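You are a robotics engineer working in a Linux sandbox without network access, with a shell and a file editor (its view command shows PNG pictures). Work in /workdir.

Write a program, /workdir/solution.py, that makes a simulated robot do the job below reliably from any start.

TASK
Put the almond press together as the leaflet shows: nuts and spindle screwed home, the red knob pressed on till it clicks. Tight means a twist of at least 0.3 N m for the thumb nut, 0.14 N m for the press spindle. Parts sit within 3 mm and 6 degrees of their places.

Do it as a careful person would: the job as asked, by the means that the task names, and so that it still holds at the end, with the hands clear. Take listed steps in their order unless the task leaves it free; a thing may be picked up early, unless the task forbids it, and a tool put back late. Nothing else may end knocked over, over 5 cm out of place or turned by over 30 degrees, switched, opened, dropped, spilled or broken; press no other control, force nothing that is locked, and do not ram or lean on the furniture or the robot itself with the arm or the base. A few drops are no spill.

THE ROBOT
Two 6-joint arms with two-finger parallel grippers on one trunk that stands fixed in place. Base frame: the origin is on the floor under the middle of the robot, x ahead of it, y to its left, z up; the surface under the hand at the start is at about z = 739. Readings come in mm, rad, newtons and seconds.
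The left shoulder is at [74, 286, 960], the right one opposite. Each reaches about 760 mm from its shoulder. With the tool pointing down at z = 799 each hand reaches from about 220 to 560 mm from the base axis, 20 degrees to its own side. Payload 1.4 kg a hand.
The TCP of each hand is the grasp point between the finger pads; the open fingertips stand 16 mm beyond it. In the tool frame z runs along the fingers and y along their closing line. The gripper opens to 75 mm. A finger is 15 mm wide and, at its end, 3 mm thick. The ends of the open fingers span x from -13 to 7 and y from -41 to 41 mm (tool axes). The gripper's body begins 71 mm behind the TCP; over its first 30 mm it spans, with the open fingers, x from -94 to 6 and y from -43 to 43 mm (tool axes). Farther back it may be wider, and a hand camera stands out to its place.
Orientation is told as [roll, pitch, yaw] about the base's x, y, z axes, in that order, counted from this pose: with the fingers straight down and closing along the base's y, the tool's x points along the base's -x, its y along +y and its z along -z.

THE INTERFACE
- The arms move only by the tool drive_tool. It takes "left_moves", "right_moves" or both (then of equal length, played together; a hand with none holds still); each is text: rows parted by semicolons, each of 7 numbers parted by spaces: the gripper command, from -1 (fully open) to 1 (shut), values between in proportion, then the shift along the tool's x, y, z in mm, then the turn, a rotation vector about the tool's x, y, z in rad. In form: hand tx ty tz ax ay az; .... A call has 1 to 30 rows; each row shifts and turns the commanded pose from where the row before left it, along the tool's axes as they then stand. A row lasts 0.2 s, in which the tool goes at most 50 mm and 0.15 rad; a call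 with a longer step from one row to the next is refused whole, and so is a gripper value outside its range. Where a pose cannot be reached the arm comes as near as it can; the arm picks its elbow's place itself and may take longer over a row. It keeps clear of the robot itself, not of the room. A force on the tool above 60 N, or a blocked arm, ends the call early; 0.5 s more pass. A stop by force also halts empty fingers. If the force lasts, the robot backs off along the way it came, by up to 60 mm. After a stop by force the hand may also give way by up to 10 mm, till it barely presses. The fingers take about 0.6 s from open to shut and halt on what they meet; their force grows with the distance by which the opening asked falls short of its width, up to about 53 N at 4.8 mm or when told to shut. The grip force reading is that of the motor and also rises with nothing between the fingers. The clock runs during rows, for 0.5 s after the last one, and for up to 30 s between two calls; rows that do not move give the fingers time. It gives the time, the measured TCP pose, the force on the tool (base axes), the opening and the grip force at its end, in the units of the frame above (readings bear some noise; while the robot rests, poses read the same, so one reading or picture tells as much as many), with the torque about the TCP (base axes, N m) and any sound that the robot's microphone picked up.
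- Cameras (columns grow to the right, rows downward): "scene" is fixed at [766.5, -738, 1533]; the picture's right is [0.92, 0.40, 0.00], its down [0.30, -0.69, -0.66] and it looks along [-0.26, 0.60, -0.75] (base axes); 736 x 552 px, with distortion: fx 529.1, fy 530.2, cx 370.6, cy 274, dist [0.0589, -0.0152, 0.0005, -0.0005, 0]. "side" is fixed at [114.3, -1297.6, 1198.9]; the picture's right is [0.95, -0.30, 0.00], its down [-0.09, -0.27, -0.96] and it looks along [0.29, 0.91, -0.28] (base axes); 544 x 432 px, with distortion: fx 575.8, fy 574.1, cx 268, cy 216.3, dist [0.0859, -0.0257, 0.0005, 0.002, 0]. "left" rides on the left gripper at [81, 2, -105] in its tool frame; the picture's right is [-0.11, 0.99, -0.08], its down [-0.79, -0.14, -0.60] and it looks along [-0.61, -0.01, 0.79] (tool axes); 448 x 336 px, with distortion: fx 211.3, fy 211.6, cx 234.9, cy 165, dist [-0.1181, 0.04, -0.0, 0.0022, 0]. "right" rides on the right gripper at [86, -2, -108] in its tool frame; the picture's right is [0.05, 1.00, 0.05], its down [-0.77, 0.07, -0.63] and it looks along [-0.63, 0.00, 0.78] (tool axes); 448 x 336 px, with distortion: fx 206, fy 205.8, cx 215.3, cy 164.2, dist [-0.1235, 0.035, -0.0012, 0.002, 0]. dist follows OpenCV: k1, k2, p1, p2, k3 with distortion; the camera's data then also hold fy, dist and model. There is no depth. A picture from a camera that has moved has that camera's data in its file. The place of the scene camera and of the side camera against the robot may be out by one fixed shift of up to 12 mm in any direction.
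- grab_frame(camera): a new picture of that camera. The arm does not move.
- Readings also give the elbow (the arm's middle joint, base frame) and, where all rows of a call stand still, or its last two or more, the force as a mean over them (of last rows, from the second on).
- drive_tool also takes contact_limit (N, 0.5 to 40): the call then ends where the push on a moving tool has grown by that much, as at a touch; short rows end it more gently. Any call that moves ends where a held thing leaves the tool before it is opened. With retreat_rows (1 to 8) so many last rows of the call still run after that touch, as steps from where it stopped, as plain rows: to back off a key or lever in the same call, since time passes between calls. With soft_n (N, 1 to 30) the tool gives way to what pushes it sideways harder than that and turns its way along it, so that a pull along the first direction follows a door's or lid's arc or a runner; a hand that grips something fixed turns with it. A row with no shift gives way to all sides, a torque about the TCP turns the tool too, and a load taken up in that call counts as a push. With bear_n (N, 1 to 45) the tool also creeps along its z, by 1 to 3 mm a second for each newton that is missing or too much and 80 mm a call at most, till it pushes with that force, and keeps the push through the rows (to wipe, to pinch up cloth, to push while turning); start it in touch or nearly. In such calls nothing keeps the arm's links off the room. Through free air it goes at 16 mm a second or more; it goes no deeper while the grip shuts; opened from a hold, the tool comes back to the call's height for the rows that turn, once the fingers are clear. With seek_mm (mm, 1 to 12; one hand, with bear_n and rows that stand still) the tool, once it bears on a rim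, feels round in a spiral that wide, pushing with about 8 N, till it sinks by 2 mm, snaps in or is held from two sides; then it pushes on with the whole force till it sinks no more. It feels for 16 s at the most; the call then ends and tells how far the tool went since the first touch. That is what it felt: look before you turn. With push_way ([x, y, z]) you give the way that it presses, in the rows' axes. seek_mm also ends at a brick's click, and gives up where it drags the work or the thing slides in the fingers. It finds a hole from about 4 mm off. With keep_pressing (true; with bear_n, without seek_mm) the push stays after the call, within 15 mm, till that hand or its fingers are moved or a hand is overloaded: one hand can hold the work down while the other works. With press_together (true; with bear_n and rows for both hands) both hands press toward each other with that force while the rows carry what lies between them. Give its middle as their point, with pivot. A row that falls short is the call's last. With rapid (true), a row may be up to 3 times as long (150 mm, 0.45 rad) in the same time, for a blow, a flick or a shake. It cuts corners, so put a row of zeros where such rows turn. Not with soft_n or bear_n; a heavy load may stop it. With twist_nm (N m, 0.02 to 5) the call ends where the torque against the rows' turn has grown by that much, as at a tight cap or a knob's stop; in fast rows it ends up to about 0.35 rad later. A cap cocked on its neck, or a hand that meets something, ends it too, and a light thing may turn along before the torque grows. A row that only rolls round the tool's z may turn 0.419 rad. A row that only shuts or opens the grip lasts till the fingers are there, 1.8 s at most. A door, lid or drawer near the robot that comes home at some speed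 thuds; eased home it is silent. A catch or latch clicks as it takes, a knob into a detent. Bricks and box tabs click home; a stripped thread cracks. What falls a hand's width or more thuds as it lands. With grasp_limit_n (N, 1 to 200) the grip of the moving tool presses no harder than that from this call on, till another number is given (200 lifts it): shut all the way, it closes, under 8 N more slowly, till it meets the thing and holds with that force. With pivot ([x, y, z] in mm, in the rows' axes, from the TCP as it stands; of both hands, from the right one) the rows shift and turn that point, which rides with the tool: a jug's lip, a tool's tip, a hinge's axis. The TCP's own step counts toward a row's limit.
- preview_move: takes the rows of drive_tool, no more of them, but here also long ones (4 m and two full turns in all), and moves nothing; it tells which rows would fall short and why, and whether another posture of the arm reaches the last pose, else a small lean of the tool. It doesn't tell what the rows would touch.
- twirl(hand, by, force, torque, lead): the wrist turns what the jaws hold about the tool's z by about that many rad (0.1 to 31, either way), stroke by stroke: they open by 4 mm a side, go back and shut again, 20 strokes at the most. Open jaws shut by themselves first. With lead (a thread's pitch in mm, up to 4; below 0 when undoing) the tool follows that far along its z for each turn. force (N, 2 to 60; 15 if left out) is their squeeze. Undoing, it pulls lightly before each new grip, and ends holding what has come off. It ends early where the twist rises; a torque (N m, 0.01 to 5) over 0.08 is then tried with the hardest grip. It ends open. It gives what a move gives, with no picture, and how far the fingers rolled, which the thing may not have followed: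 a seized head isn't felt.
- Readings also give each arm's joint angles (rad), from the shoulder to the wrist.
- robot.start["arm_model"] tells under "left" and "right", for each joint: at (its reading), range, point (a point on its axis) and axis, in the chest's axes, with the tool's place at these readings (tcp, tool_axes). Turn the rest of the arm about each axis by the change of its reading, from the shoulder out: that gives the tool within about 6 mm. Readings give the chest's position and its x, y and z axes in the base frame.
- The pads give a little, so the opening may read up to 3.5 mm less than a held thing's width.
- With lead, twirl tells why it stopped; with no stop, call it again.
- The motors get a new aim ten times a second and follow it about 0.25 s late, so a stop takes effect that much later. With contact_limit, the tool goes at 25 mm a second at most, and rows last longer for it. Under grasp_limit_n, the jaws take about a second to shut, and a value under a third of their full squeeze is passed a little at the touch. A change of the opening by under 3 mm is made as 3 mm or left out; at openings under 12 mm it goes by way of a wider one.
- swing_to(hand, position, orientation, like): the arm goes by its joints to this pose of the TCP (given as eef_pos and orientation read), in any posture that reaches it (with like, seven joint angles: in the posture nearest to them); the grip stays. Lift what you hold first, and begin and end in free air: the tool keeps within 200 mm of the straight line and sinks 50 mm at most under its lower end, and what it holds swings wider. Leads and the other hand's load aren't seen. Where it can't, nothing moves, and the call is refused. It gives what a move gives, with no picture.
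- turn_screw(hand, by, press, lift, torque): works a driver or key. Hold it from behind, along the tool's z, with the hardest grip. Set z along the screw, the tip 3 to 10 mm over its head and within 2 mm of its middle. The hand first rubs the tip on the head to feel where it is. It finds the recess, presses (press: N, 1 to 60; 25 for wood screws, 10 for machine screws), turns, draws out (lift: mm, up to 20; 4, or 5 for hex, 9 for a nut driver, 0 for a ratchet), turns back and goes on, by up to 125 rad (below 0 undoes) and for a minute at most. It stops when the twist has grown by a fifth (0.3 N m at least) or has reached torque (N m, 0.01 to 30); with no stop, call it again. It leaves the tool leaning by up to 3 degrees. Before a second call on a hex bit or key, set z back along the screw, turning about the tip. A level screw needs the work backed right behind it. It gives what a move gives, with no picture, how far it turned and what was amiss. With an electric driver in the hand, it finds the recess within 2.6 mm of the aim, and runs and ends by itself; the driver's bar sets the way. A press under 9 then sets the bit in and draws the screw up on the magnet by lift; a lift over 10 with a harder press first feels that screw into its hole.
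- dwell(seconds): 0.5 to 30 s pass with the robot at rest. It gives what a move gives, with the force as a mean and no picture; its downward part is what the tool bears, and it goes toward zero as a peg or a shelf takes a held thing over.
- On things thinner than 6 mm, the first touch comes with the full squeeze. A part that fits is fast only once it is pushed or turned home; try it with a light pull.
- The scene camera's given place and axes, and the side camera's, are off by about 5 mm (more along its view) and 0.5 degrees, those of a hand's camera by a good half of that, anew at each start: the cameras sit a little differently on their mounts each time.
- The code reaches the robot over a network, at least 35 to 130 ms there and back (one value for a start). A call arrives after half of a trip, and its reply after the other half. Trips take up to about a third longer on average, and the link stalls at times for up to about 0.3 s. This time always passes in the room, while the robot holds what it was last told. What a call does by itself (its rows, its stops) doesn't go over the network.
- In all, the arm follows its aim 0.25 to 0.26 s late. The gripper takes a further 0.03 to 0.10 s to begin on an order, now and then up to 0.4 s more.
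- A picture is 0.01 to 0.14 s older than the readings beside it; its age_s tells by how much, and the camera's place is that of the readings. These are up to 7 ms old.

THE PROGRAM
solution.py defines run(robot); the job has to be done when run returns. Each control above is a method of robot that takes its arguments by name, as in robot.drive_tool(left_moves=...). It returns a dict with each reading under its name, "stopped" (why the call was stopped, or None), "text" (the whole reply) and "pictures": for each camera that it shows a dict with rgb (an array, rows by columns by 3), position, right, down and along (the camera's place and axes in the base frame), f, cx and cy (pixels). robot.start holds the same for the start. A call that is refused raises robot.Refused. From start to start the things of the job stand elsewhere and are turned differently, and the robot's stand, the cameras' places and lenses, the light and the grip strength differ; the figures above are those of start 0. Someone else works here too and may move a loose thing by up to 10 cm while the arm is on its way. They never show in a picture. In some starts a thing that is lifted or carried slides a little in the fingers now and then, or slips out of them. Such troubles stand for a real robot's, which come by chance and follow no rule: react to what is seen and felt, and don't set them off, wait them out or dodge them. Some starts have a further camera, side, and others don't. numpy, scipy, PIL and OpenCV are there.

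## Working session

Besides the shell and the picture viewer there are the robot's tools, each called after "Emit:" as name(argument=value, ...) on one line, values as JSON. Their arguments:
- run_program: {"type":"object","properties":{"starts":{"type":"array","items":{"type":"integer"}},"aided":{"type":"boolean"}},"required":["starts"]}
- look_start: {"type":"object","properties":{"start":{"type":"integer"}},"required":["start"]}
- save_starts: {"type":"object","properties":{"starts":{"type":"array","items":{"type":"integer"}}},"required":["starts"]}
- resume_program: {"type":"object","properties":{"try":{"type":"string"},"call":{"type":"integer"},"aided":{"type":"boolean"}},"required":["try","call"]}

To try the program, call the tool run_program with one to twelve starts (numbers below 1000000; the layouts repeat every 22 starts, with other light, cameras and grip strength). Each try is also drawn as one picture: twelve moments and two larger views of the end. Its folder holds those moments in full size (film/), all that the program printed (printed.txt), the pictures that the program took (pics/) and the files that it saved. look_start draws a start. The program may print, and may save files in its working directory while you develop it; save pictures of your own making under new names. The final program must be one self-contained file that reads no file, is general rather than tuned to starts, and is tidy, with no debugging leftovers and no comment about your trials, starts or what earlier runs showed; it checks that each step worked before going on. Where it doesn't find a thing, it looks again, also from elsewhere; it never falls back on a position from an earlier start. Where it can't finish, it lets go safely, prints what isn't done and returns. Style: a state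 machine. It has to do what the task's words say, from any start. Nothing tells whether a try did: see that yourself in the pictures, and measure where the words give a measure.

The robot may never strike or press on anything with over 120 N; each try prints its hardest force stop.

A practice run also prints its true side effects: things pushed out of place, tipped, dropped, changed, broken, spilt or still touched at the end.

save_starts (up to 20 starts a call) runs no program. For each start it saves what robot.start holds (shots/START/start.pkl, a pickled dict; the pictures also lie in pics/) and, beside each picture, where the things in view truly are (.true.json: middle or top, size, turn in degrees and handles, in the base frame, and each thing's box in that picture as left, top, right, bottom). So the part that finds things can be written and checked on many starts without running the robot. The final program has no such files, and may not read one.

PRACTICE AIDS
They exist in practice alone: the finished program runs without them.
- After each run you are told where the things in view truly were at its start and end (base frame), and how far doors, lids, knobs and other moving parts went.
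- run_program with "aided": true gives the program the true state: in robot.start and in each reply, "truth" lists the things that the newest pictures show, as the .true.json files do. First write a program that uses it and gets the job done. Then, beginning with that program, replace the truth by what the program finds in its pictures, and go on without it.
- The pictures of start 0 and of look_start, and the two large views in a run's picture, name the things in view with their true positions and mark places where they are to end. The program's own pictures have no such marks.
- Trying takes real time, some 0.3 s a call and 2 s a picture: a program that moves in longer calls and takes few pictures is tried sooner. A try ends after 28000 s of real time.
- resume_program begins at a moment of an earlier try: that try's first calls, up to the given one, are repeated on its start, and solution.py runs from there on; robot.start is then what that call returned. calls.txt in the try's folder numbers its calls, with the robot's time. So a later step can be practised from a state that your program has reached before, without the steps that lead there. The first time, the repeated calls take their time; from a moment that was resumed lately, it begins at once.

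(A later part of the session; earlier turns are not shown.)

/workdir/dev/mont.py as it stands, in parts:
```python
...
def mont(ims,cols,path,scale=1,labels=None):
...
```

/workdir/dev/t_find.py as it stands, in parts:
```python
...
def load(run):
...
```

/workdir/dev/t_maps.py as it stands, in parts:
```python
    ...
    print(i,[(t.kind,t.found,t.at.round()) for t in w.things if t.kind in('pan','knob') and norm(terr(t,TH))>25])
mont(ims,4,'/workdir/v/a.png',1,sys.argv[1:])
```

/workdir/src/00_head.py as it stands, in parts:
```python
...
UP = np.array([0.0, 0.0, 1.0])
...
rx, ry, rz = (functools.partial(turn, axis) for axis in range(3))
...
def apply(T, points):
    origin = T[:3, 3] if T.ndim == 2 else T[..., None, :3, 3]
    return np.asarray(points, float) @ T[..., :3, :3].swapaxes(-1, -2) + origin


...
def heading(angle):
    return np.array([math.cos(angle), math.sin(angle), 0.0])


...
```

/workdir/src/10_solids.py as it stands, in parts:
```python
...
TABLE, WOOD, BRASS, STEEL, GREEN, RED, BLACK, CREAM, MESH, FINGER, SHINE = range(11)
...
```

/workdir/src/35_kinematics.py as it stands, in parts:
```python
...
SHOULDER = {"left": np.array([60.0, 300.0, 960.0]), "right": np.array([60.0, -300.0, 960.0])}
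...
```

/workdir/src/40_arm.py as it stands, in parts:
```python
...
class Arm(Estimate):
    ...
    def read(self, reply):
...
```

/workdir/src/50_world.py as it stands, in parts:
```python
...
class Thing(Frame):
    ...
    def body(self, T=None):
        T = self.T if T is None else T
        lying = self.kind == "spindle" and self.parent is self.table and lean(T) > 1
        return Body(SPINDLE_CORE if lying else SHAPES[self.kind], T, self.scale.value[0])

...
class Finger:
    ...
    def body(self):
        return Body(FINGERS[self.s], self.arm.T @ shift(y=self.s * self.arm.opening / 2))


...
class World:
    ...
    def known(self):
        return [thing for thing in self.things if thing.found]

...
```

```bash
cd /workdir && cat src/70_gripping.py src/75_handling.py; cat dev/build.py dev/ed.py dev/lib.py dev/aids.py dev/harness.py dev/mont.py dev/t_find.py dev/x_survey.py
```

```text
# ---------------------------------------------------------------- choosing grips

# How each part is held: the height of the fingertips on it, its width there, the room to leave beside each
# finger, the squeeze (N), its weight (N), and into how many like positions it can be turned.
Hold = collections.namedtuple("Hold", "tip width room squeeze weight turns")
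HOLDS = {
    "cup": Hold(20, 51, 9, 25, 0.3, 36), "strainer": Hold(13, 54.6, 9, 30, 0.2, 36), "pan": Hold(7, 3, 9, 200, 0.8, 1),
    "sieve": Hold(6.5, 9, 9, 200, 0.4, 36), "basket": Hold(38, 3, 9, 200, 0.6, 36), "ram": Hold(44, 22.8, 8, 200, 0.4, 36),
    "cap": Hold(2.5, 31.2, 8, 200, 0.1, 36), "tube": Hold(56, 19, 9, 200, 0.4, 36), "yoke": Hold(2.5, 30.6, 8, 200, 1.0, 2),
    "nut": Hold(4, 28, 8, 200, 0.2, 36), "spindle": Hold(57, 26.2, 8, 200, 0.5, 36), "knob": Hold(3, 54.6, 9, 200, 0.2, 36)}
BITE = np.array([0.5, 0.0, 9.0])  # the middle of the pads' ends, in tool axes
TILTS = np.radians([-25, -12, 0, 10, 20, 28, 35, 41, 46, 54, 62, 70])

Plan = collections.namedtuple("Plan", "cost arm grip")


def gape(kind):
    return min(HOLDS[kind].width + 2 * HOLDS[kind].room, WIDE_OPEN)


def headroom(thing):
    """How far above its grip the hand comes in and lifts off."""
    return 60.0 if thing.kind == "tube" else 35.0 + (thing.seat.depth if thing.seat else 0)


def spins(count):
    return pose(rz(np.arange(count) * 2 * PI / count))


def grip_pose(tip, toward, tilt):
    """The tool's pose with the pads over the point `tip`, and their lowest corner level with it."""
    R = hand_axes(toward, tilt)
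    return pose(R, tip + UP * (5.7 * math.cos(tilt) + 8 * abs(math.sin(tilt))) - R @ BITE)


def grips(thing):
    """Tool poses in a thing's frame that hold it, and the turns of the thing that leave them as good."""
    size, hold = thing.scale.value[0], HOLDS[thing.kind]
    if thing.kind == "spindle" and lean(thing.T) > 1:
        level = thing.T[:3, :3].T @ rz(bearing(thing.T[:3, 2]))
        axes = [level @ hand_axes(toward, tilt) for toward in (0, PI) for tilt in np.radians(np.arange(-32, 47, 6))]
        return np.array([pose(R, size * 62.5 * UP - R @ (BITE - 2 * UP)) for R in axes]), spins(1)
    if thing.kind == "pan":
        places = [(47, a + b, s) for a in (0, PI / 2, PI) for b in (-0.35, -0.17, 0, 0.17, 0.35) for s in (-1, 1)]
    elif thing.kind in ("basket", "yoke"):
        places = [(36.3 * (thing.kind == "basket"), PI / 2, s) for s in (-1, 1)]
    else:
        places = [(0, 0, 0)]
    poses = [grip_pose(size * (r * heading(a) + hold.tip * UP), a + s * PI / 2, tilt) for r, a, s in places for tilt in TILTS]
    return np.array(poses), spins(hold.turns if hold.turns > 2 else 1)


def effort(space, poses, rise, opening):
    """How awkward it is to come straight down on each of some tool poses from `rise` mm above; inf if it can't be."""
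    arm, shape = space.arm, poses.shape[:-2]
    poses = poses.reshape(-1, 4, 4)
    q = arm.solve(np.array([shift(z=share * rise) @ poses for share in (0, 0.4, 1)]))
    cost, able = np.full(len(poses), np.inf), np.flatnonzero(roomy(arm, q).all(0))
    if len(able):
        q = q[:, able]
        middles, radii = arm.balls(q.reshape(-1, 6), opening)
        radii = radii + np.minimum(0.06 * norm(middles[0] - poses[able[0], :3, 3]) - 1.5, 4)
        gaps = space.gaps(middles, radii, table=False).reshape(3, -1).min(0)
        floor = (middles[:len(able), :, 2] - radii)[:, radii > 9].min(-1) - space.level
        slant = np.arccos(-poses[able, 2, 2].clip(-1, 1))
        strain = (0.5 * q[0, :, 4] ** 2 + 0.15 * q[0, :, 5] ** 2 + np.maximum(1 - q[..., 2].min(0), 0) ** 2 * 3
                  + (slant - 0.15) ** 2 + 2 / (1 + np.maximum(gaps, 0) / 2))
        cost[able] = np.where((gaps > -0.5) & (floor > 0), strain, np.inf)
    return cost.reshape(shape)


def pick_efforts(arm, thing, extra=()):
    """For each grip: its tool pose in the thing's frame, turned the handiest way, and the effort of it."""
    poses, turns = grips(thing)
    turned = turns[:, None] @ poses
    space = Space(arm, but=[thing], extra=extra, alone=True)
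    costs = effort(space, thing.T @ turned, headroom(thing), gape(thing.kind))
    hand = np.vstack([HAND_BALLS, [*apply(arm.camera.value, [0, 0, -12]), 19]])
    fouls = [(thing.body(np.eye(4)).distance(apply(T, hand[:, :3])) < hand[:, 3] + 4).any() for T in poses]
    return turned[costs.argmin(0), np.arange(len(poses))], np.where(fouls, np.inf, costs.min(0))


def choose_grip(thing, picks, targets, rise, extra=(), steepest=1.1):
    """The least awkward plan to take a thing to one of some poses, or None. `picks` has pick_efforts for each arm."""
    plans = []
    for arm, (poses, costs) in picks.items():
        poses, costs = poses[costs < np.inf], costs[costs < np.inf]
        tools = targets[:, None] @ poses
        efforts = effort(Space(arm, but=[thing], extra=extra, alone=True), tools, rise, gape(thing.kind) - 6)
        totals = costs + np.where(-tools[..., 2, 2] >= math.cos(steepest), efforts, np.inf).min(0)
        plans += [Plan(total, arm, grip) for total, grip in zip(totals, poses) if total < np.inf]
    return min(plans, key=lambda plan: plan.cost, default=None)


def handiest(arm, targets, rise):
    """Of some poses for the held thing, the one that the arm takes it to most easily."""
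    efforts = effort(Space(arm, alone=True), targets @ inv(arm.held.value), rise, arm.opening + 8)
    if efforts.min() == np.inf:
        raise Trouble(f"the {arm.held.kind} cannot be set down as it is held")
    return efforts.argmin()
# ---------------------------------------------------------------- picking up and setting down

class Seat:
    """Where a part belongs: a place on its host, and how deep it goes in or over from the top."""

    def __init__(self, host, place, depth):
        self.host, self.place, self.depth = host, place, depth * host.scale.value[0]

    def pose(self, height=0.0):
        base = self.host.parent if self.host.seat else self.host
        return pose(base.T[:3, :3], self.host.point(*self.place)[:3, 3] + height * UP)


def grasp(arm, T, rise, width, squeeze):
    """Comes straight down on a tool pose and shuts the jaws on something of about this width."""
    above = shift(z=rise) @ T
    arm.follow(arm.line(above, 40.0), settle=3)
    arm.move(T, speed=30.0, within=1.5)
    arm.set_jaws(0, squeeze)
    if not max(width - 5, 0.4) < arm.opening < width + 4.5:
        raise Trouble(f"the jaws shut to {arm.opening:.1f} mm, not to {width:.0f}")


def pick(plan, thing):
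    """Takes a thing up after a close look. False, with nothing touched, if the plan no longer suits."""
    arm, hold, rise = plan.arm, HOLDS[thing.kind], headroom(thing)
    world, planned = arm.world, thing.T @ plan.grip
    arm.asked = WIDE_OPEN
    travel(arm, arm.solve(shift(z=rise) @ planned))
    if not still_there(world, arm.side, thing):
        search(world, thing)
        return False
    T = thing.T @ plan.grip
    if norm(gap(planned, T) * [1, 1, 0.5, 0, 0, 60]) > 8 or np.isnan(arm.solve(np.array([T, shift(z=rise) @ T]))).any():
        return False
    arm.asked = gape(thing.kind)
    grasp(arm, T, rise - 8, hold.width * world.size, hold.squeeze)
    bite, ideal = pose(p=BITE), inv(plan.grip)
    slid = gap(bite, inv(arm.T) @ T @ bite) * [1, 0, 1, 0, 1, 0]
    thing.put(arm, arm.T @ nudge(bite, slid) @ inv(bite) @ ideal, np.zeros(6))
    thing.loosen(thing.play(BITE, [1.2, 0.4, 1.0, 0.05 if hold.width < 5 else 0.012, 0.025, 0.02]))
    arm.held, arm.load, thing.seat = thing, hold.weight, None
    arm.follow(arm.line(shift(z=rise) @ T, 35.0))
    return True


def let_go(arm, parent, T):
    """Opens the jaws round the held thing, which is to rest at about the pose T, and draws the hand off upward."""
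    thing = arm.held
    arm.held, arm.load = None, 0.0
    thing.put(parent, T, flat(1.2, 0.015, 0.05, 0.0) if parent is arm.world.table else flat(1.0, 0.015, 1.2, 0.02))
    arm.set_jaws(gape(thing.kind) - 4)
    withdraw(arm, 60.0 if thing.kind == "tube" else 35.0)


def withdraw(arm, rise):
    """Lifts the hand straight up, as far as the arm goes."""
    path = arm.solve(np.array([shift(z=share * rise) @ arm.T for share in eased(2 + int(rise / 8))]))
    path = path[~np.isnan(path[:, 0])]
    if len(path):
        arm.follow(path, touching=True)


def carry(arm, target):
    """Takes the held thing to a pose in free air, and sees how it sits in the jaws by now."""
    thing, world = arm.held, arm.world
    travel(arm, arm.through([target @ inv(thing.value)])[0])
    picture = world.picture(arm.side)
    world.anchor(picture, but=[thing])
    world.track(picture, thing, [thing.play(BITE, k * np.array([1, 0.1, 1, 0.01, 0.03, 0.005])) for k in (0.5, 4)])


def set_down(arm, targets):
    """Sets the held thing on the table at one of some poses."""
    thing, world = arm.held, arm.world
    target = inv(world.table.T) @ targets[handiest(arm, targets, 30)]
    carry(arm, shift(z=30) @ world.table.T @ target)
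    target = world.table.T @ target
    arm.move(shift(z=6) @ target @ inv(thing.value), speed=30.0)
    arm.follow(arm.line(shift(z=-3) @ target @ inv(thing.value), 10.0), touching=True)
    let_go(arm, world.table, pose(target[:3, :3], [*thing.at[:2], target[2, 3]]))
    if not still_there(world, arm.side, thing):
        search(world, thing)


class Fitting:
    """Brings the held part into its seat, watched by both hands' cameras and the fixed one."""

    def __init__(self, arm, seat, turns):
        self.arm, self.world, self.thing, self.seat = arm, arm.world, arm.held, seat
        self.turn = turns[handiest(arm, seat.pose() @ turns, seat.depth + 14)]
        self.cameras = [arm.side, "scene"]

    def tool(self, height, aside=(0, 0)):
        """The tool pose that has the part so high above its seat."""
        return shift(*aside) @ self.seat.pose(height) @ self.turn @ inv(self.thing.value)

    def height(self):
        return self.thing.at[2] - self.seat.pose()[2, 3]

    def watch(self):
        parts = [thing for thing in self.world.known() if thing.seat or thing.kind == "base" or thing is self.thing]
        return measure(self.world, self.cameras, parts)[self.thing]

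    def approach(self):
        arm, helper = self.arm, self.world.other(self.arm)
        carry(arm, self.seat.pose(self.seat.depth + 14) @ self.turn)
        if look_at(helper, self.thing.at, [self.thing, self.seat.host], unlike=arm.camera.T[:3, 3]):
            self.cameras.append(helper.side)
        self.watch()

    def line_up(self, aside):
        """Sets the wrist so that a dip of the shoulder alone leads the part into the seat's mouth."""
        arm = self.arm
        for attempt in range(6):
            mouth = arm.pinpoint(self.tool(self.seat.depth, aside), self.thing.value[:3, 3])
            if attempt == 5 or norm((mouth - arm.q)[3:] * [250, 180, 80]) < 0.45:
                return mouth
            arm.turn_joints(np.concatenate([arm.q[:3], mouth[3:]]), 2, settle=4)

    def dip(self, mouth, depth):
        goal, reach = self.arm.q, self.arm.reach(self.thing.at) - 20
        goal[1] = mouth[1] + depth / reach
        self.arm.turn_joints(goal, 2 + int(abs(goal[1] - self.arm.q[1]) * reach / 1.6), touching=True)

    def enter(self):
        """Pecks at the mouth, looking anew each time and trying ever further round it, till the part goes in."""
        arm, thing, depth = self.arm, self.thing, self.seat.depth
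        for attempt in range(12):
            aside = 0.9 * math.sqrt(max(attempt - 1, 0)) * heading(2.4 * attempt)[:2]
            arm.move(self.tool(depth + 4.5, aside), speed=20.0, within=2.0)
            self.watch()
            self.dip(self.line_up(aside), min(depth + 3, 8))
            if self.height() < max(depth - 4, 1.8):
                return
            thing.loosen(thing.play(BITE, [0.5, 0.1, 0.5, 0.01, 0.02, 0.003]))
            withdraw(arm, 5)
        raise Trouble(f"the {thing.kind} does not go in")

    def lower(self):
        """Takes the part down to the bottom of its seat, with a small circling where it sticks."""
        arm = self.arm
        arm.follow(arm.line(self.tool(-3), 18.0), touching=True)
        for radius in (2, 3.5, 5):
            if self.height() < 2.5:
                return
            circle = [self.tool(max(self.height() - 8, -3), radius * heading(a)[:2]) for a in np.linspace(0, 2 * PI, 12)]
            arm.follow(arm.through([arm.T, *circle]), touching=True)
            arm.follow(arm.line(self.tool(-3), 18.0), touching=True)

    def release(self):
        self.thing.seat = self.seat
        let_go(self.arm, self.world.the("base"), pose(p=self.thing.at - self.seat.pose()[:3, 3]) @ self.seat.pose() @ self.turn)
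        self.watch()
import glob,sys
def source(upto='99'):
    return '\n\n'.join(open(f).read().rstrip('\n')+'\n' for f in sorted(glob.glob('/workdir/src/*.py')) if f.split('/')[-1][:2]<=upto)
if __name__=='__main__':
    s=source()
    for f in sys.argv[1:]: s+='\n\n'+open(f).read()
    open('/workdir/solution.py','w').write(s); compile(s,'solution.py','exec'); print(len(s.splitlines()),'lines')
def sub(f,a,b,n=1):
    f='/workdir/'+f; s=open(f).read(); assert a in s,(f,a); assert n!=1 or s.count(a)==1,('many',f,a); open(f,'w').write(s.replace(a,b))
import os; os.environ['OPENBLAS_NUM_THREADS']='1'
import sys,time,pickle,glob; sys.path.insert(0,'/workdir/dev')
import geo; from mont import mont
for f in sorted(glob.glob('/workdir/src/*.py')): exec(compile(open(f).read(),f,'exec'))
exec(open('/workdir/dev/aids.py').read())
np.set_printoptions(precision=2,suppress=True,linewidth=200)
KIND={'press base':'base','catch cup':'cup','cup strainer':'strainer','drip pan':'pan','sieve plate':'sieve','pulp basket':'basket','press ram':'ram','thrust cap':'cap','press yoke':'yoke','spacer tube':'tube','press spindle':'spindle','press knob':'knob','thumb nut':'nut','spindle holder':'holder','almond press leaflet':'leaflet'}
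HEIGHT=dict(base=200,cup=36.7,strainer=24.9,pan=23,sieve=20.2,basket=57.6,ram=65.3,cap=13.4,yoke=20.2,tube=100.7,spindle=79.7,knob=15.3,nut=16.3,holder=28.8,leaflet=266)
def centre(t,T=None): return apply(t.T if T is None else T,t.scale.value*[0,dict(pan=-19.7,leaflet=96).get(t.kind,0),HEIGHT[t.kind]/2])
def terr(t,truth,T=None):
    c=[centre(t,T)-x['centre'] for x in truth if KIND.get(x['name'])==t.kind]
    return min(c,key=norm) if c else np.full(3,np.nan)
def overlay(w,pic,z=2,things=None):
    im=cv2.resize(np.clip(pic.rgb-12,0,255).astype('uint8'),None,fx=z,fy=z,interpolation=cv2.INTER_CUBIC)
    for s in w.sightings(pic,(things or w.known())+[Finger(a,s) for a in w.arms.values() for s in(-1,1)]):
        o=s.outline; off,cl=o.match(2)
        for u,f,c in zip(o.pixels,off,cl): cv2.circle(im,tuple(np.rint(((u+.5)*z-.5)*16).astype(int)),10,(0,255,255) if abs(f)<1.2 and c>.25 else (255,0,255),-1,cv2.LINE_AA,4)
    return im
"""Development wrapper: logs calls, counts them, prints unusual reply lines."""
import pickle,time,re
USUAL=re.compile(r'^(t:|left_|right_|chest |left joints allow|right joints allow)')
class Logged:
    def __init__(s,robot,n=0):
        s.r=robot; s.start=robot.start; s.Refused=robot.Refused; s.n=n; s.log=[('start',{},robot.start)]; s.truth=robot.start.get('truth'); s.keep=False; s.last=robot.start
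    def __getstate__(s): return {'n':s.n}
    def __setstate__(s,d): s.__dict__.update(d)
    def __getattr__(s,name):
        if name.startswith('__') or name=='r': raise AttributeError(name)
        f=getattr(s.r,name)
        def g(**kw):
            s.n+=1
            try: r=f(**kw)
            except s.Refused as e: print('  REFUSED',s.n,name,e,flush=True); raise
            if name!='grab_frame':
                s.last=r
                odd=[l for l in r['text'].splitlines() if l.strip() and not USUAL.match(l)]
                if odd: print('  [%d %s]'%(s.n,name),' | '.join(odd)[:400],flush=True)
            if r.get('truth'): s.truth=r['truth']
            s.log.append((name,kw,r if s.keep else {k:v for k,v in r.items() if k!='pictures'}))
            return r
        return g
    def dump(s): pickle.dump(s.log,open('log.pkl','wb'))
import cv2,numpy as np
def mont(ims,cols,path,scale=1,labels=None):
    ims=[cv2.resize(np.ascontiguousarray(i),None,fx=scale,fy=scale,interpolation=cv2.INTER_CUBIC if scale>1 else cv2.INTER_AREA) for i in ims]
    H=max(i.shape[0] for i in ims);W=max(i.shape[1] for i in ims); rows=-(-len(ims)//cols)
    o=np.zeros((rows*H,cols*W,3),np.uint8)
    for k,i in enumerate(ims):
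        if labels: cv2.putText(i,str(labels[k]),(3,14),0,.45,(255,255,0),1)
        o[k//cols*H:k//cols*H+i.shape[0],k%cols*W:k%cols*W+i.shape[1]]=i
    cv2.imwrite(path,o[...,::-1])
exec(open('/workdir/dev/lib.py').read())
RUNS=['008_start66']+[f'007_start{i}' for i in range(45,50)]+[f'008_start{i}' for i in range(72,79)]+[f'009_start{i}' for i in range(79,86)]
class Fake:
    Refused=ValueError
    def grab_frame(s,camera): return s.next
def load(run):
    L=pickle.load(open(f'/workdir/runs/{run}/log.pkl','rb')); R=Fake(); R.start=L[0][2]; w=World(R); V=[]; TH=list(geo.truth(int(run.split('start')[1])%22))
    for n,k,r in L[1:]:
        if any(t['name']=='press spindle' for t in r.get('truth',[])): TH=[t for t in TH if t['name']!='press spindle']
        TH+=[t for t in r.get('truth',[]) if t['name'] not in [x['name'] for x in TH]]
        if n=='grab_frame':
            if 'pictures' not in r: break
            R.next=r; V.append(View(w,k['camera']))
        else: w.read(r)
    return w,V,TH
_find=find
OUT=[]
def yawerr(t,T):
    if t.kind!='spindle': return 0
    return abs(wrap(bearing(T[:3,2])-np.radians([x for x in TH if x['name']=='press spindle'][0]['yaw'])))
def find(w,t,views,least):
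    r=_find(w,t,views,least); G=sorted(t.guesses,key=lambda g:-g.merit); del t.guesses
    OUT.append((t.kind,least,len(views),r,[(norm(terr(t,TH,g.T)[:2]),getattr(g,'edge',0),g.patch,yawerr(t,g.T)) for g in G])); return r
if __name__=='__main__':
  for i in map(int,sys.argv[1:]):
    OUT=[]; t0=time.time(); w,V,TH=load(RUNS[i]); make_out(w,V)
    b=[t for t in TH if t['name']=='press base'][0]
    E=np.array([terr(t,TH) for t in w.known() if t.kind!='leaflet']); 
    print(i,f'{time.time()-t0:.0f}s ds {w.size-sum(b["size"])/584:.3f} z {w.level-b["foot_top_z"][0]:.1f} err',np.nanmedian(E,0)[:2].round(),np.nanstd(E,0)[:2].round(1),'leaf',terr(w.the('leaflet'),TH)[:2].round(),'Qmin %.2f'%min(np.mean(list(v.qualities.values()) or [0]) for v in V),'missing',[t.kind for t in w.things if not t.found],'wrong',[t.kind for t in w.known() if norm(terr(t,TH))>30],flush=True)
    w.robot=None
    for v in V: v.picture.slope_cache={}
    pickle.dump((w,V,TH),open(f'/tmp/d{i}.pkl','wb')); pickle.dump(OUT,open(f'/tmp/o{i}.pkl','wb'))
import sys; sys.path.insert(0,'/workdir/dev')
from harness import Logged
VIEWS = [((290, 280, 1015), 0.0, 0.05), ((300, 245, 1020), 1.2, 0.1), ((400, 270, 1050), 0.45, 0.4), ((390, 190, 1050), -0.35, 0.45), ((270, 150, 1015), -1.1, 0.05)]
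def run(robot):
    R=Logged(robot); R.keep=True; w=World(R)
    for a in w.arms.values(): a.take_over()
    try:
        for a in w.arms.values(): tuck(a)
        for c in w.fixed: w.picture(c)
        for a in w.arms.values():
            s=np.sign(SHOULDER[a.side][1])
            for p,to,ti in VIEWS:
                T=pose(hand_axes(s*to,ti),np.array(p)*[1,s,1]); q=a.solve(T)
                if np.isnan(q).any(): print('no',p,inverse(a.side,T)); continue
                travel(a,q); w.picture(a.side)
            if a.side=='right':
                travel(a,tucked(1.15)); w.picture('scene')
            tuck(a)
    finally: R.dump()
```

View /workdir/start0/pics/000_scene.png

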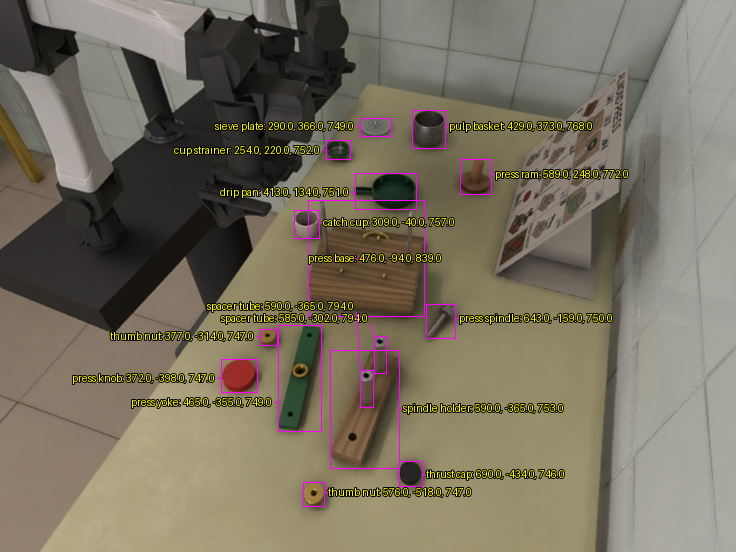

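```bash
cd /workdir && ls v shots/0 shots/0/pics runs runs/009_start79; python3 -c "
import json
for t in json.load(open('shots/0/pics/000_scene.true.json')): print(t)" 2>&1 | head -30; cat dev/geo.py | tail -15; ls /tmp/d*.pkl
```

```text
runs:
002_start18
003_start0
004_start11
005_start13
005_start18
005_start26
005_start9
006_start0
006_start1
006_start2
006_start3
007_start44
007_start45
007_start46
007_start47
007_start48
007_start49
008_start66
008_start72
008_start73
008_start74
008_start75
008_start76
008_start77
008_start78
009_start79
009_start80
009_start81
009_start82
009_start83
009_start84
009_start85

runs/009_start79:
calls.txt
film
film.png
log.pkl
pics
printed.txt
solution.py

shots/0:
pics
start.pkl

shots/0/pics:
000_left.json
000_left.png
000_left.true.json
000_right.json
000_right.png
000_right.true.json
000_scene.json
000_scene.png
000_scene.true.json
000_side.json
000_side.png
000_side.true.json

v:
a.png
b.png
sc0.png
sc1.png
sc2.png
sc3.png
sc4.png
time_s
things
    R=R@Ry(q[1]+q[2]+q[3]); p4=p3+R@[0,0,73.95]; a4=R[:,0]
    R=R@Rx(q[4])@Rz(q[5]); T=pose(R,p4+R@[44,0,166.3])
    if full: return T,np.array([p0,p1,p2,p3,p4,p4]),np.array([[0,0,1],ay,ay,ay,a4,R[:,2]])
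    return T
def jac(h,q):
    T,P,A=fk(h,q,True); return np.vstack([np.cross(A,T[:3,3]-P).T,A.T])
def ik(h,T):
    R=T[:3,:3]; W=T[:3,3]-R@[44,0,166.3]-SH[h]; q0=np.arctan2(W[1],W[0])
    M=Rz(-q0)@R; z=M[:,2]; q4=-np.arcsin(z[1]); ph=np.arctan2(z[0],z[2])%(2*np.pi)
    N=(Ry(ph)@Rx(q4)).T@M; q5=np.arctan2(N[1,0],N[0,0])
    r=np.hypot(W[0],W[1])-20-73.95*np.sin(ph); z=W[2]-73.95*np.cos(ph); a,b=264,np.hypot(60,245)
    c=(r*r+z*z-a*a-b*b)/(2*a*b)
    if abs(c)>1: return None
    e=np.arccos(c); q1=np.arctan2(r,z)-np.arctan2(b*np.sin(e),a+b*c); q2=e+np.arctan2(60,245)
    return np.array([q0,q1,q2,ph-q1-q2,q4,q5])
/tmp/d0.pkl
/tmp/d1.pkl
/tmp/d10.pkl
/tmp/d11.pkl
/tmp/d12.pkl
/tmp/d13.pkl
/tmp/d14.pkl
/tmp/d15.pkl
/tmp/d16.pkl
/tmp/d17.pkl
/tmp/d18.pkl
/tmp/d19.pkl
/tmp/d2.pkl
/tmp/d3.pkl
/tmp/d4.pkl
/tmp/d5.pkl
/tmp/d6.pkl
/tmp/d7.pkl
/tmp/d8.pkl
/tmp/d9.pkl
```

```bash
cd /workdir && python3 dev/build.py && cat > dev/plot.py <<'E'
def topdown(w,marks=(),k=0.36):
    H,W=int(1000*k),int(1560*k); im=np.full((H,W,3),255,np.uint8)
    P=lambda p:np.int32(np.stack([(720-np.asarray(p)[...,1])*k,(1000-np.asarray(p)[...,0])*k],-1))
    t=w.top; R=rz(t.yaw)[:2,:2]
    cv2.polylines(im,[P(np.array([(t.near,t.left),(t.near+700,t.left),(t.near+700,t.right),(t.near,t.right)])@R.T)],True,(150,150,150))
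    cv2.polylines(im,[P([(0,445),(172,445),(172,-445),(0,-445)])],True,(0,0,0))
    for s in SHOULDER.values():
        for r in (400,680): cv2.circle(im,tuple(map(int,P(s))),int(r*k),(200,200,255),1)
    C={WOOD:(170,120,60),BRASS:(210,180,0),STEEL:(120,130,150),GREEN:(0,110,60),RED:(220,0,0),BLACK:(0,0,0),CREAM:(220,210,190),MESH:(90,90,90),SHINE:(120,130,200)}
    for th in w.known():
        b=th.body()
        for s in sorted(b.solids,key=lambda s:s.middle[2]):
            pts=s.corners if hasattr(s,'corners') else np.array([s.at+s.r*heading(a)+UP*z for a in np.linspace(0,6.28,16) for z in (s.z0,s.z1)])
            h=cv2.convexHull(P(apply(b.T,pts*b.scale))); cv2.fillPoly(im,[h],C[s.stuff]); cv2.polylines(im,[h],True,(60,60,60))
        if th.kind in('cup','sieve','basket','ram','strainer'): cv2.putText(im,th.kind[:3],tuple(map(int,P(th.at)+[8,-8])),0,.35,(0,0,200))
    for T in marks:
        cv2.polylines(im,[P(apply(T,[(-95,-95,0),(95,-95,0),(95,95,0),(-95,95,0),(-95,-26,0),(95,-26,0),(-95,-26,0)]))],True,(255,0,255))
    return im
E
cat > /tmp/a.py <<'E'
exec(open('/workdir/dev/lib.py').read()); exec(open('/workdir/dev/plot.py').read())
ims=[topdown(pickle.load(open(f'/tmp/d{i}.pkl','rb'))[0],k=.3) for i in range(20)]
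for i,m in enumerate(ims): cv2.putText(m,str(i),(5,20),0,.7,(255,0,0),2)
mont(ims,4,'/workdir/v/a.png')
E
python3 /tmp/a.py
```

```text
1818 lines
```

View /workdir/v/a.png

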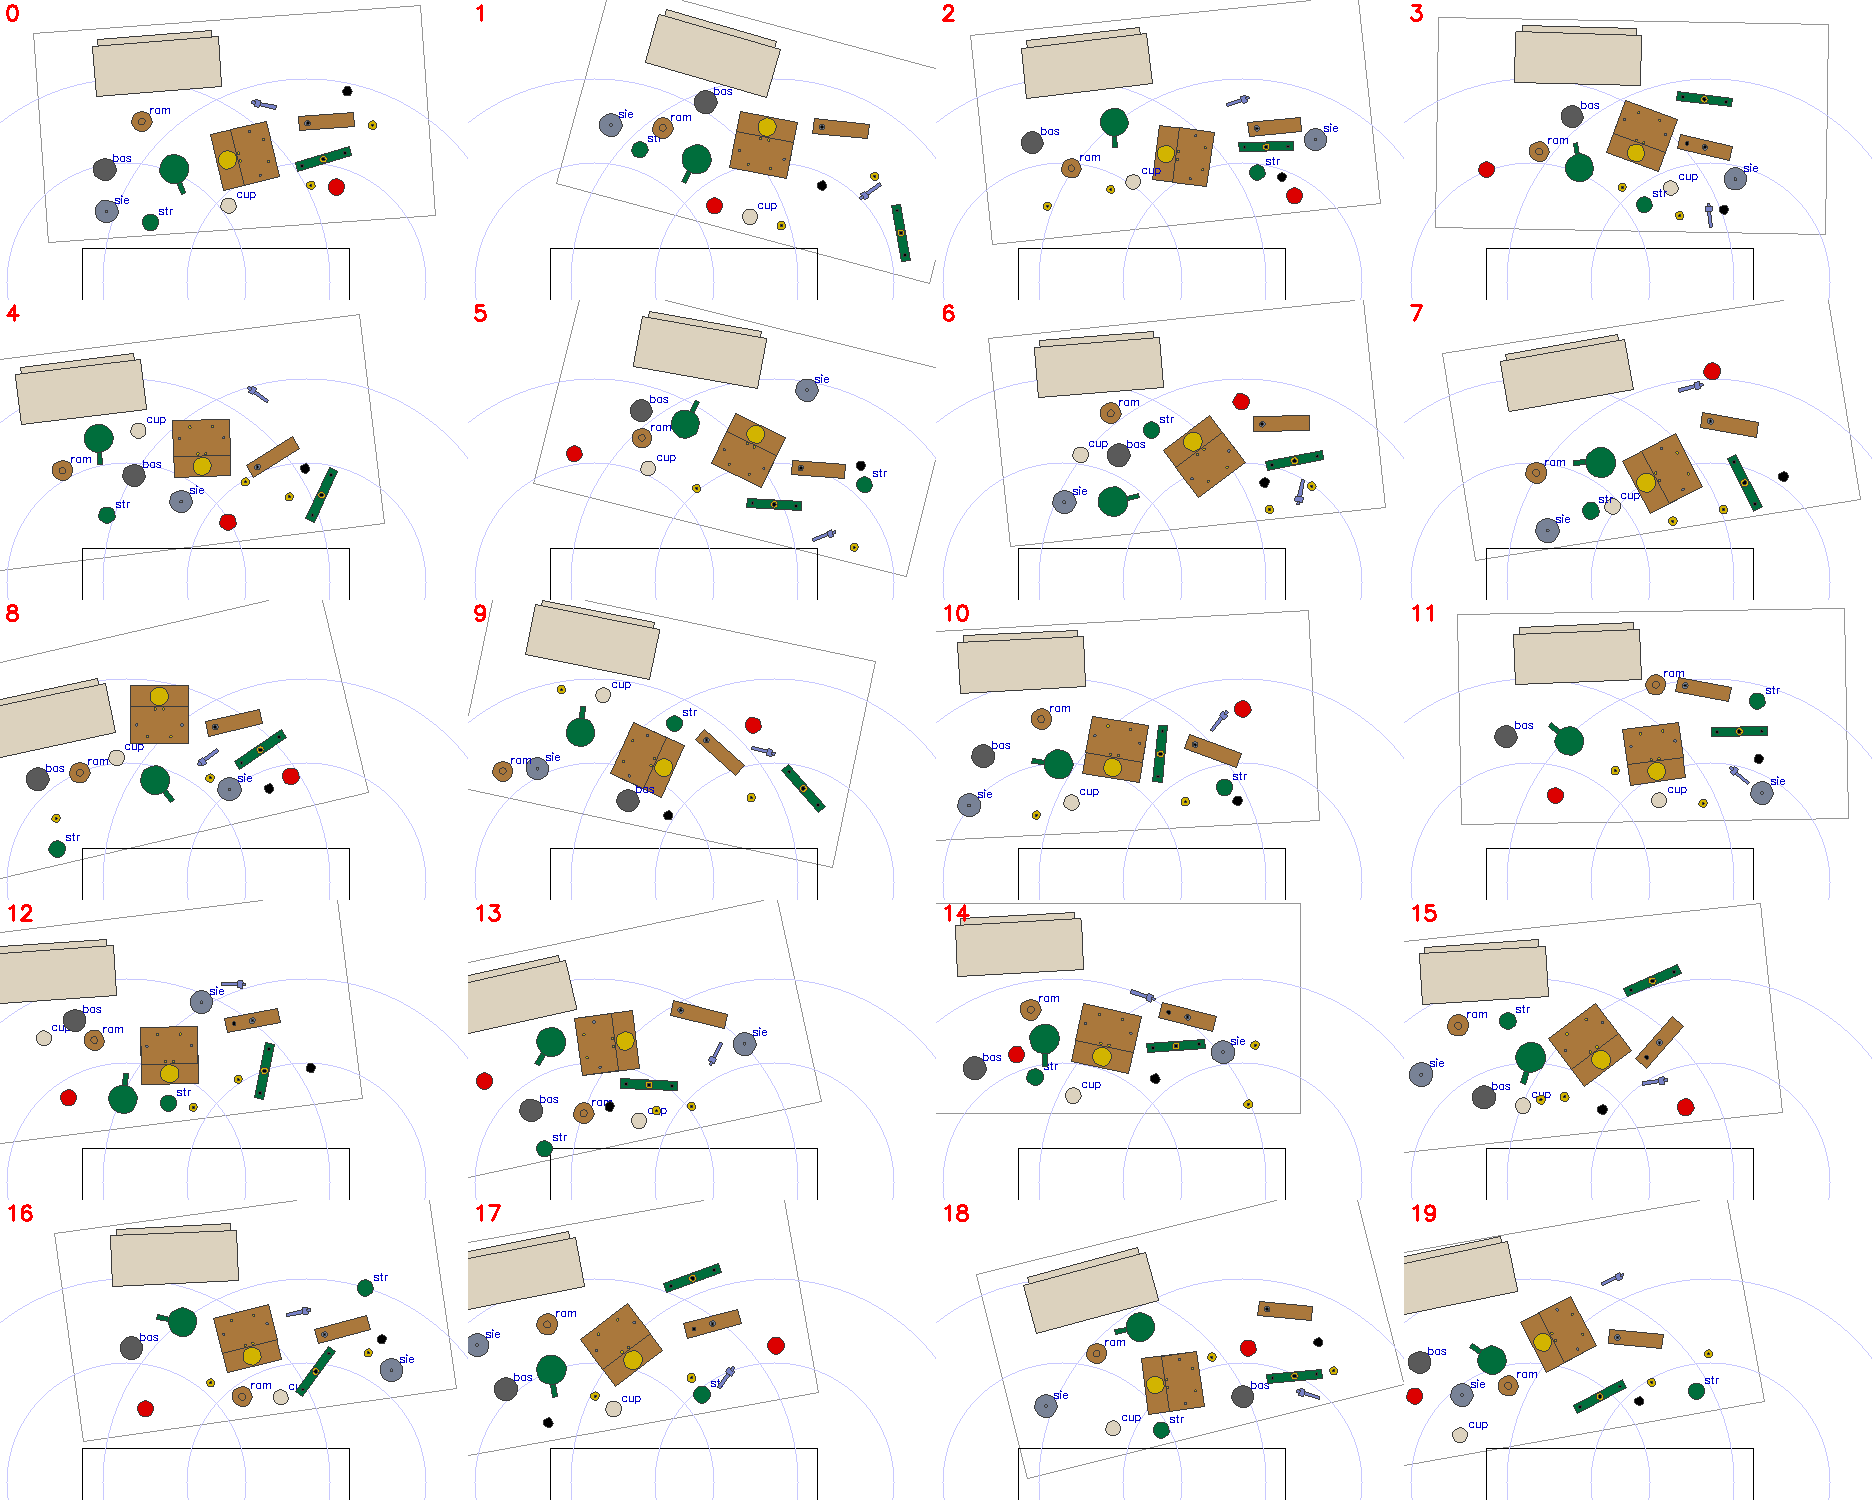

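```bash
cd /workdir && head -5 runs/009_start79/calls.txt | cut -c1-200; tail -2 runs/009_start79/calls.txt | cut -c1-200; python3 - <<'E'
import pickle
L=pickle.load(open('runs/009_start79/log.pkl','rb'))
print(len(L)); print(L[3][2]['text']); print(L[3][2].keys())
for n,k,r in L:
    if r.get('truth'):
        for t in r['truth'][:20]: print(t)
        break
E
```

```text
1 0.8 s swing_to
2 1.6 s swing_to
3 4.4 s drive_tool
4 7.8 s drive_tool
5 7.9 s grab_frame
29 52.8 s grab_frame
30 56.8 s drive_tool
31
t: 4.4
left_eef_pos: [282.9, 250.7, 1053.2]
left_orientation: [-0.014, -0.368, -0.209]
left_ft_force: [0.7, 1.5, -3.3]
left_mean force: [0.73, 0.83, -2.84]
left_wrist_torque: [0.03, 0.12, 0.04]
left_opening: 75.0
left_finger_force: 0.0
left_joint angles: [0.208, -0.293, 0.0, 1.78, 1.286, 1.555, -0.002]
left_elbow: [4.9, 312.1, 1213.0]
right_eef_pos: [315.5, -349.0, 980.4]
right_orientation: [-0.012, 0.03, -0.012]
right_ft_force: [0.6, 0.1, -0.3]
right_mean force: [0.11, 0.03, -0.14]
right_wrist_torque: [0.0, 0.0, -0.01]
right_opening: 75.0
right_finger_force: 0.0
right_joint angles: [-0.155, 0.143, 0.0, 1.676, 1.349, 1.588, -0.143]
right_elbow: [117.0, -309.1, 1221.0]
left joints allow a turn about the tool's z of: [2.094, -2.269]
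chest position: [0.2, 0.0, 959.9]
chest axes: [[1.0, 0.0, 0.0], [0.0, 1.0, 0.0], [0.0, 0.0, 1.0]]
dict_keys(['stopped', 'text', 't', 'left_eef_pos', 'left_orientation', 'left_ft_force', 'left_mean force', 'left_wrist_torque', 'left_opening', 'left_finger_force', 'left_joint angles', 'left_elbow', 'right_eef_pos', 'right_orientation', 'right_ft_force', 'right_mean force', 'right_wrist_torque', 'right_opening', 'right_finger_force', 'right_joint angles', 'right_elbow', "left joints allow a turn about the tool's z of", 'chest position', 'chest axes', 'truth', 'pictures'])
{'name': 'press base', 'centre': [516.0, 257.0, 841.0], 'size': [194.0, 195.0, 203.0], 'yaw': 8.0, 'tilt': 0, 'foot_top_z': [740.0, 943.0]}
{'name': 'catch cup', 'centre': [258.0, 151.0, 759.0], 'size': [53.0, 51.0, 37.0], 'yaw': 2.0, 'tilt': 0, 'foot_top_z': [740.0, 777.0]}
{'name': 'cup strainer', 'centre': [165.0, 466.0, 753.0], 'size': [56.0, 56.0, 25.0], 'yaw': -96.0, 'tilt': 0, 'foot_top_z': [740.0, 765.0]}
{'name': 'drip pan', 'centre': [503.0, 455.0, 752.0], 'size': [99.0, 139.0, 23.0], 'yaw': -122.0, 'tilt': 0, 'foot_top_z': [740.0, 763.0]}
{'name': 'sieve plate', 'centre': [516.0, -200.0, 750.0], 'size': [78.0, 78.0, 20.0], 'yaw': -147.0, 'tilt': 0, 'foot_top_z': [740.0, 761.0]}
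{'name': 'pulp basket', 'centre': [292.0, 511.0, 769.0], 'size': [78.0, 77.0, 58.0], 'yaw': -119.0, 'tilt': 0, 'foot_top_z': [740.0, 798.0]}
{'name': 'press ram', 'centre': [283.0, 334.0, 773.0], 'size': [69.0, 69.0, 66.0], 'yaw': 155.0, 'tilt': 0, 'foot_top_z': [740.0, 806.0]}
{'name': 'thrust cap', 'centre': [306.0, 249.0, 747.0], 'size': [32.0, 32.0, 14.0], 'yaw': 7.0, 'tilt': 0, 'foot_top_z': [740.0, 754.0]}
{'name': 'press yoke', 'centre': [378.0, 118.0, 750.0], 'size': [191.0, 31.0, 20.0], 'yaw': -92.0, 'tilt': 0, 'foot_top_z': [740.0, 761.0]}
{'name': 'spacer tube', 'centre': [627.0, 14.0, 796.0], 'size': [19.0, 19.0, 102.0], 'yaw': -58.0, 'tilt': 0, 'foot_top_z': [745.0, 847.0]}
{'name': 'spacer tube', 'centre': [613.0, -47.0, 796.0], 'size': [19.0, 19.0, 102.0], 'yaw': 98.0, 'tilt': 0, 'foot_top_z': [745.0, 847.0]}
{'name': 'press spindle', 'centre': [481.0, -103.0, 751.0], 'size': [27.0, 27.0, 81.0], 'yaw': -78.0, 'tilt': 82, 'foot_top_z': [729.0, 773.0]}
{'name': 'press knob', 'centre': [389.0, 667.0, 748.0], 'size': [56.0, 56.0, 16.0], 'yaw': 100.0, 'tilt': 0, 'foot_top_z': [740.0, 756.0]}
{'name': 'thumb nut', 'centre': [292.0, 93.0, 748.0], 'size': [29.0, 28.0, 17.0], 'yaw': -61.0, 'tilt': 0, 'foot_top_z': [740.0, 757.0]}
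{'name': 'thumb nut', 'centre': [307.0, -24.0, 748.0], 'size': [29.0, 28.0, 17.0], 'yaw': 70.0, 'tilt': 0, 'foot_top_z': [740.0, 757.0]}
```

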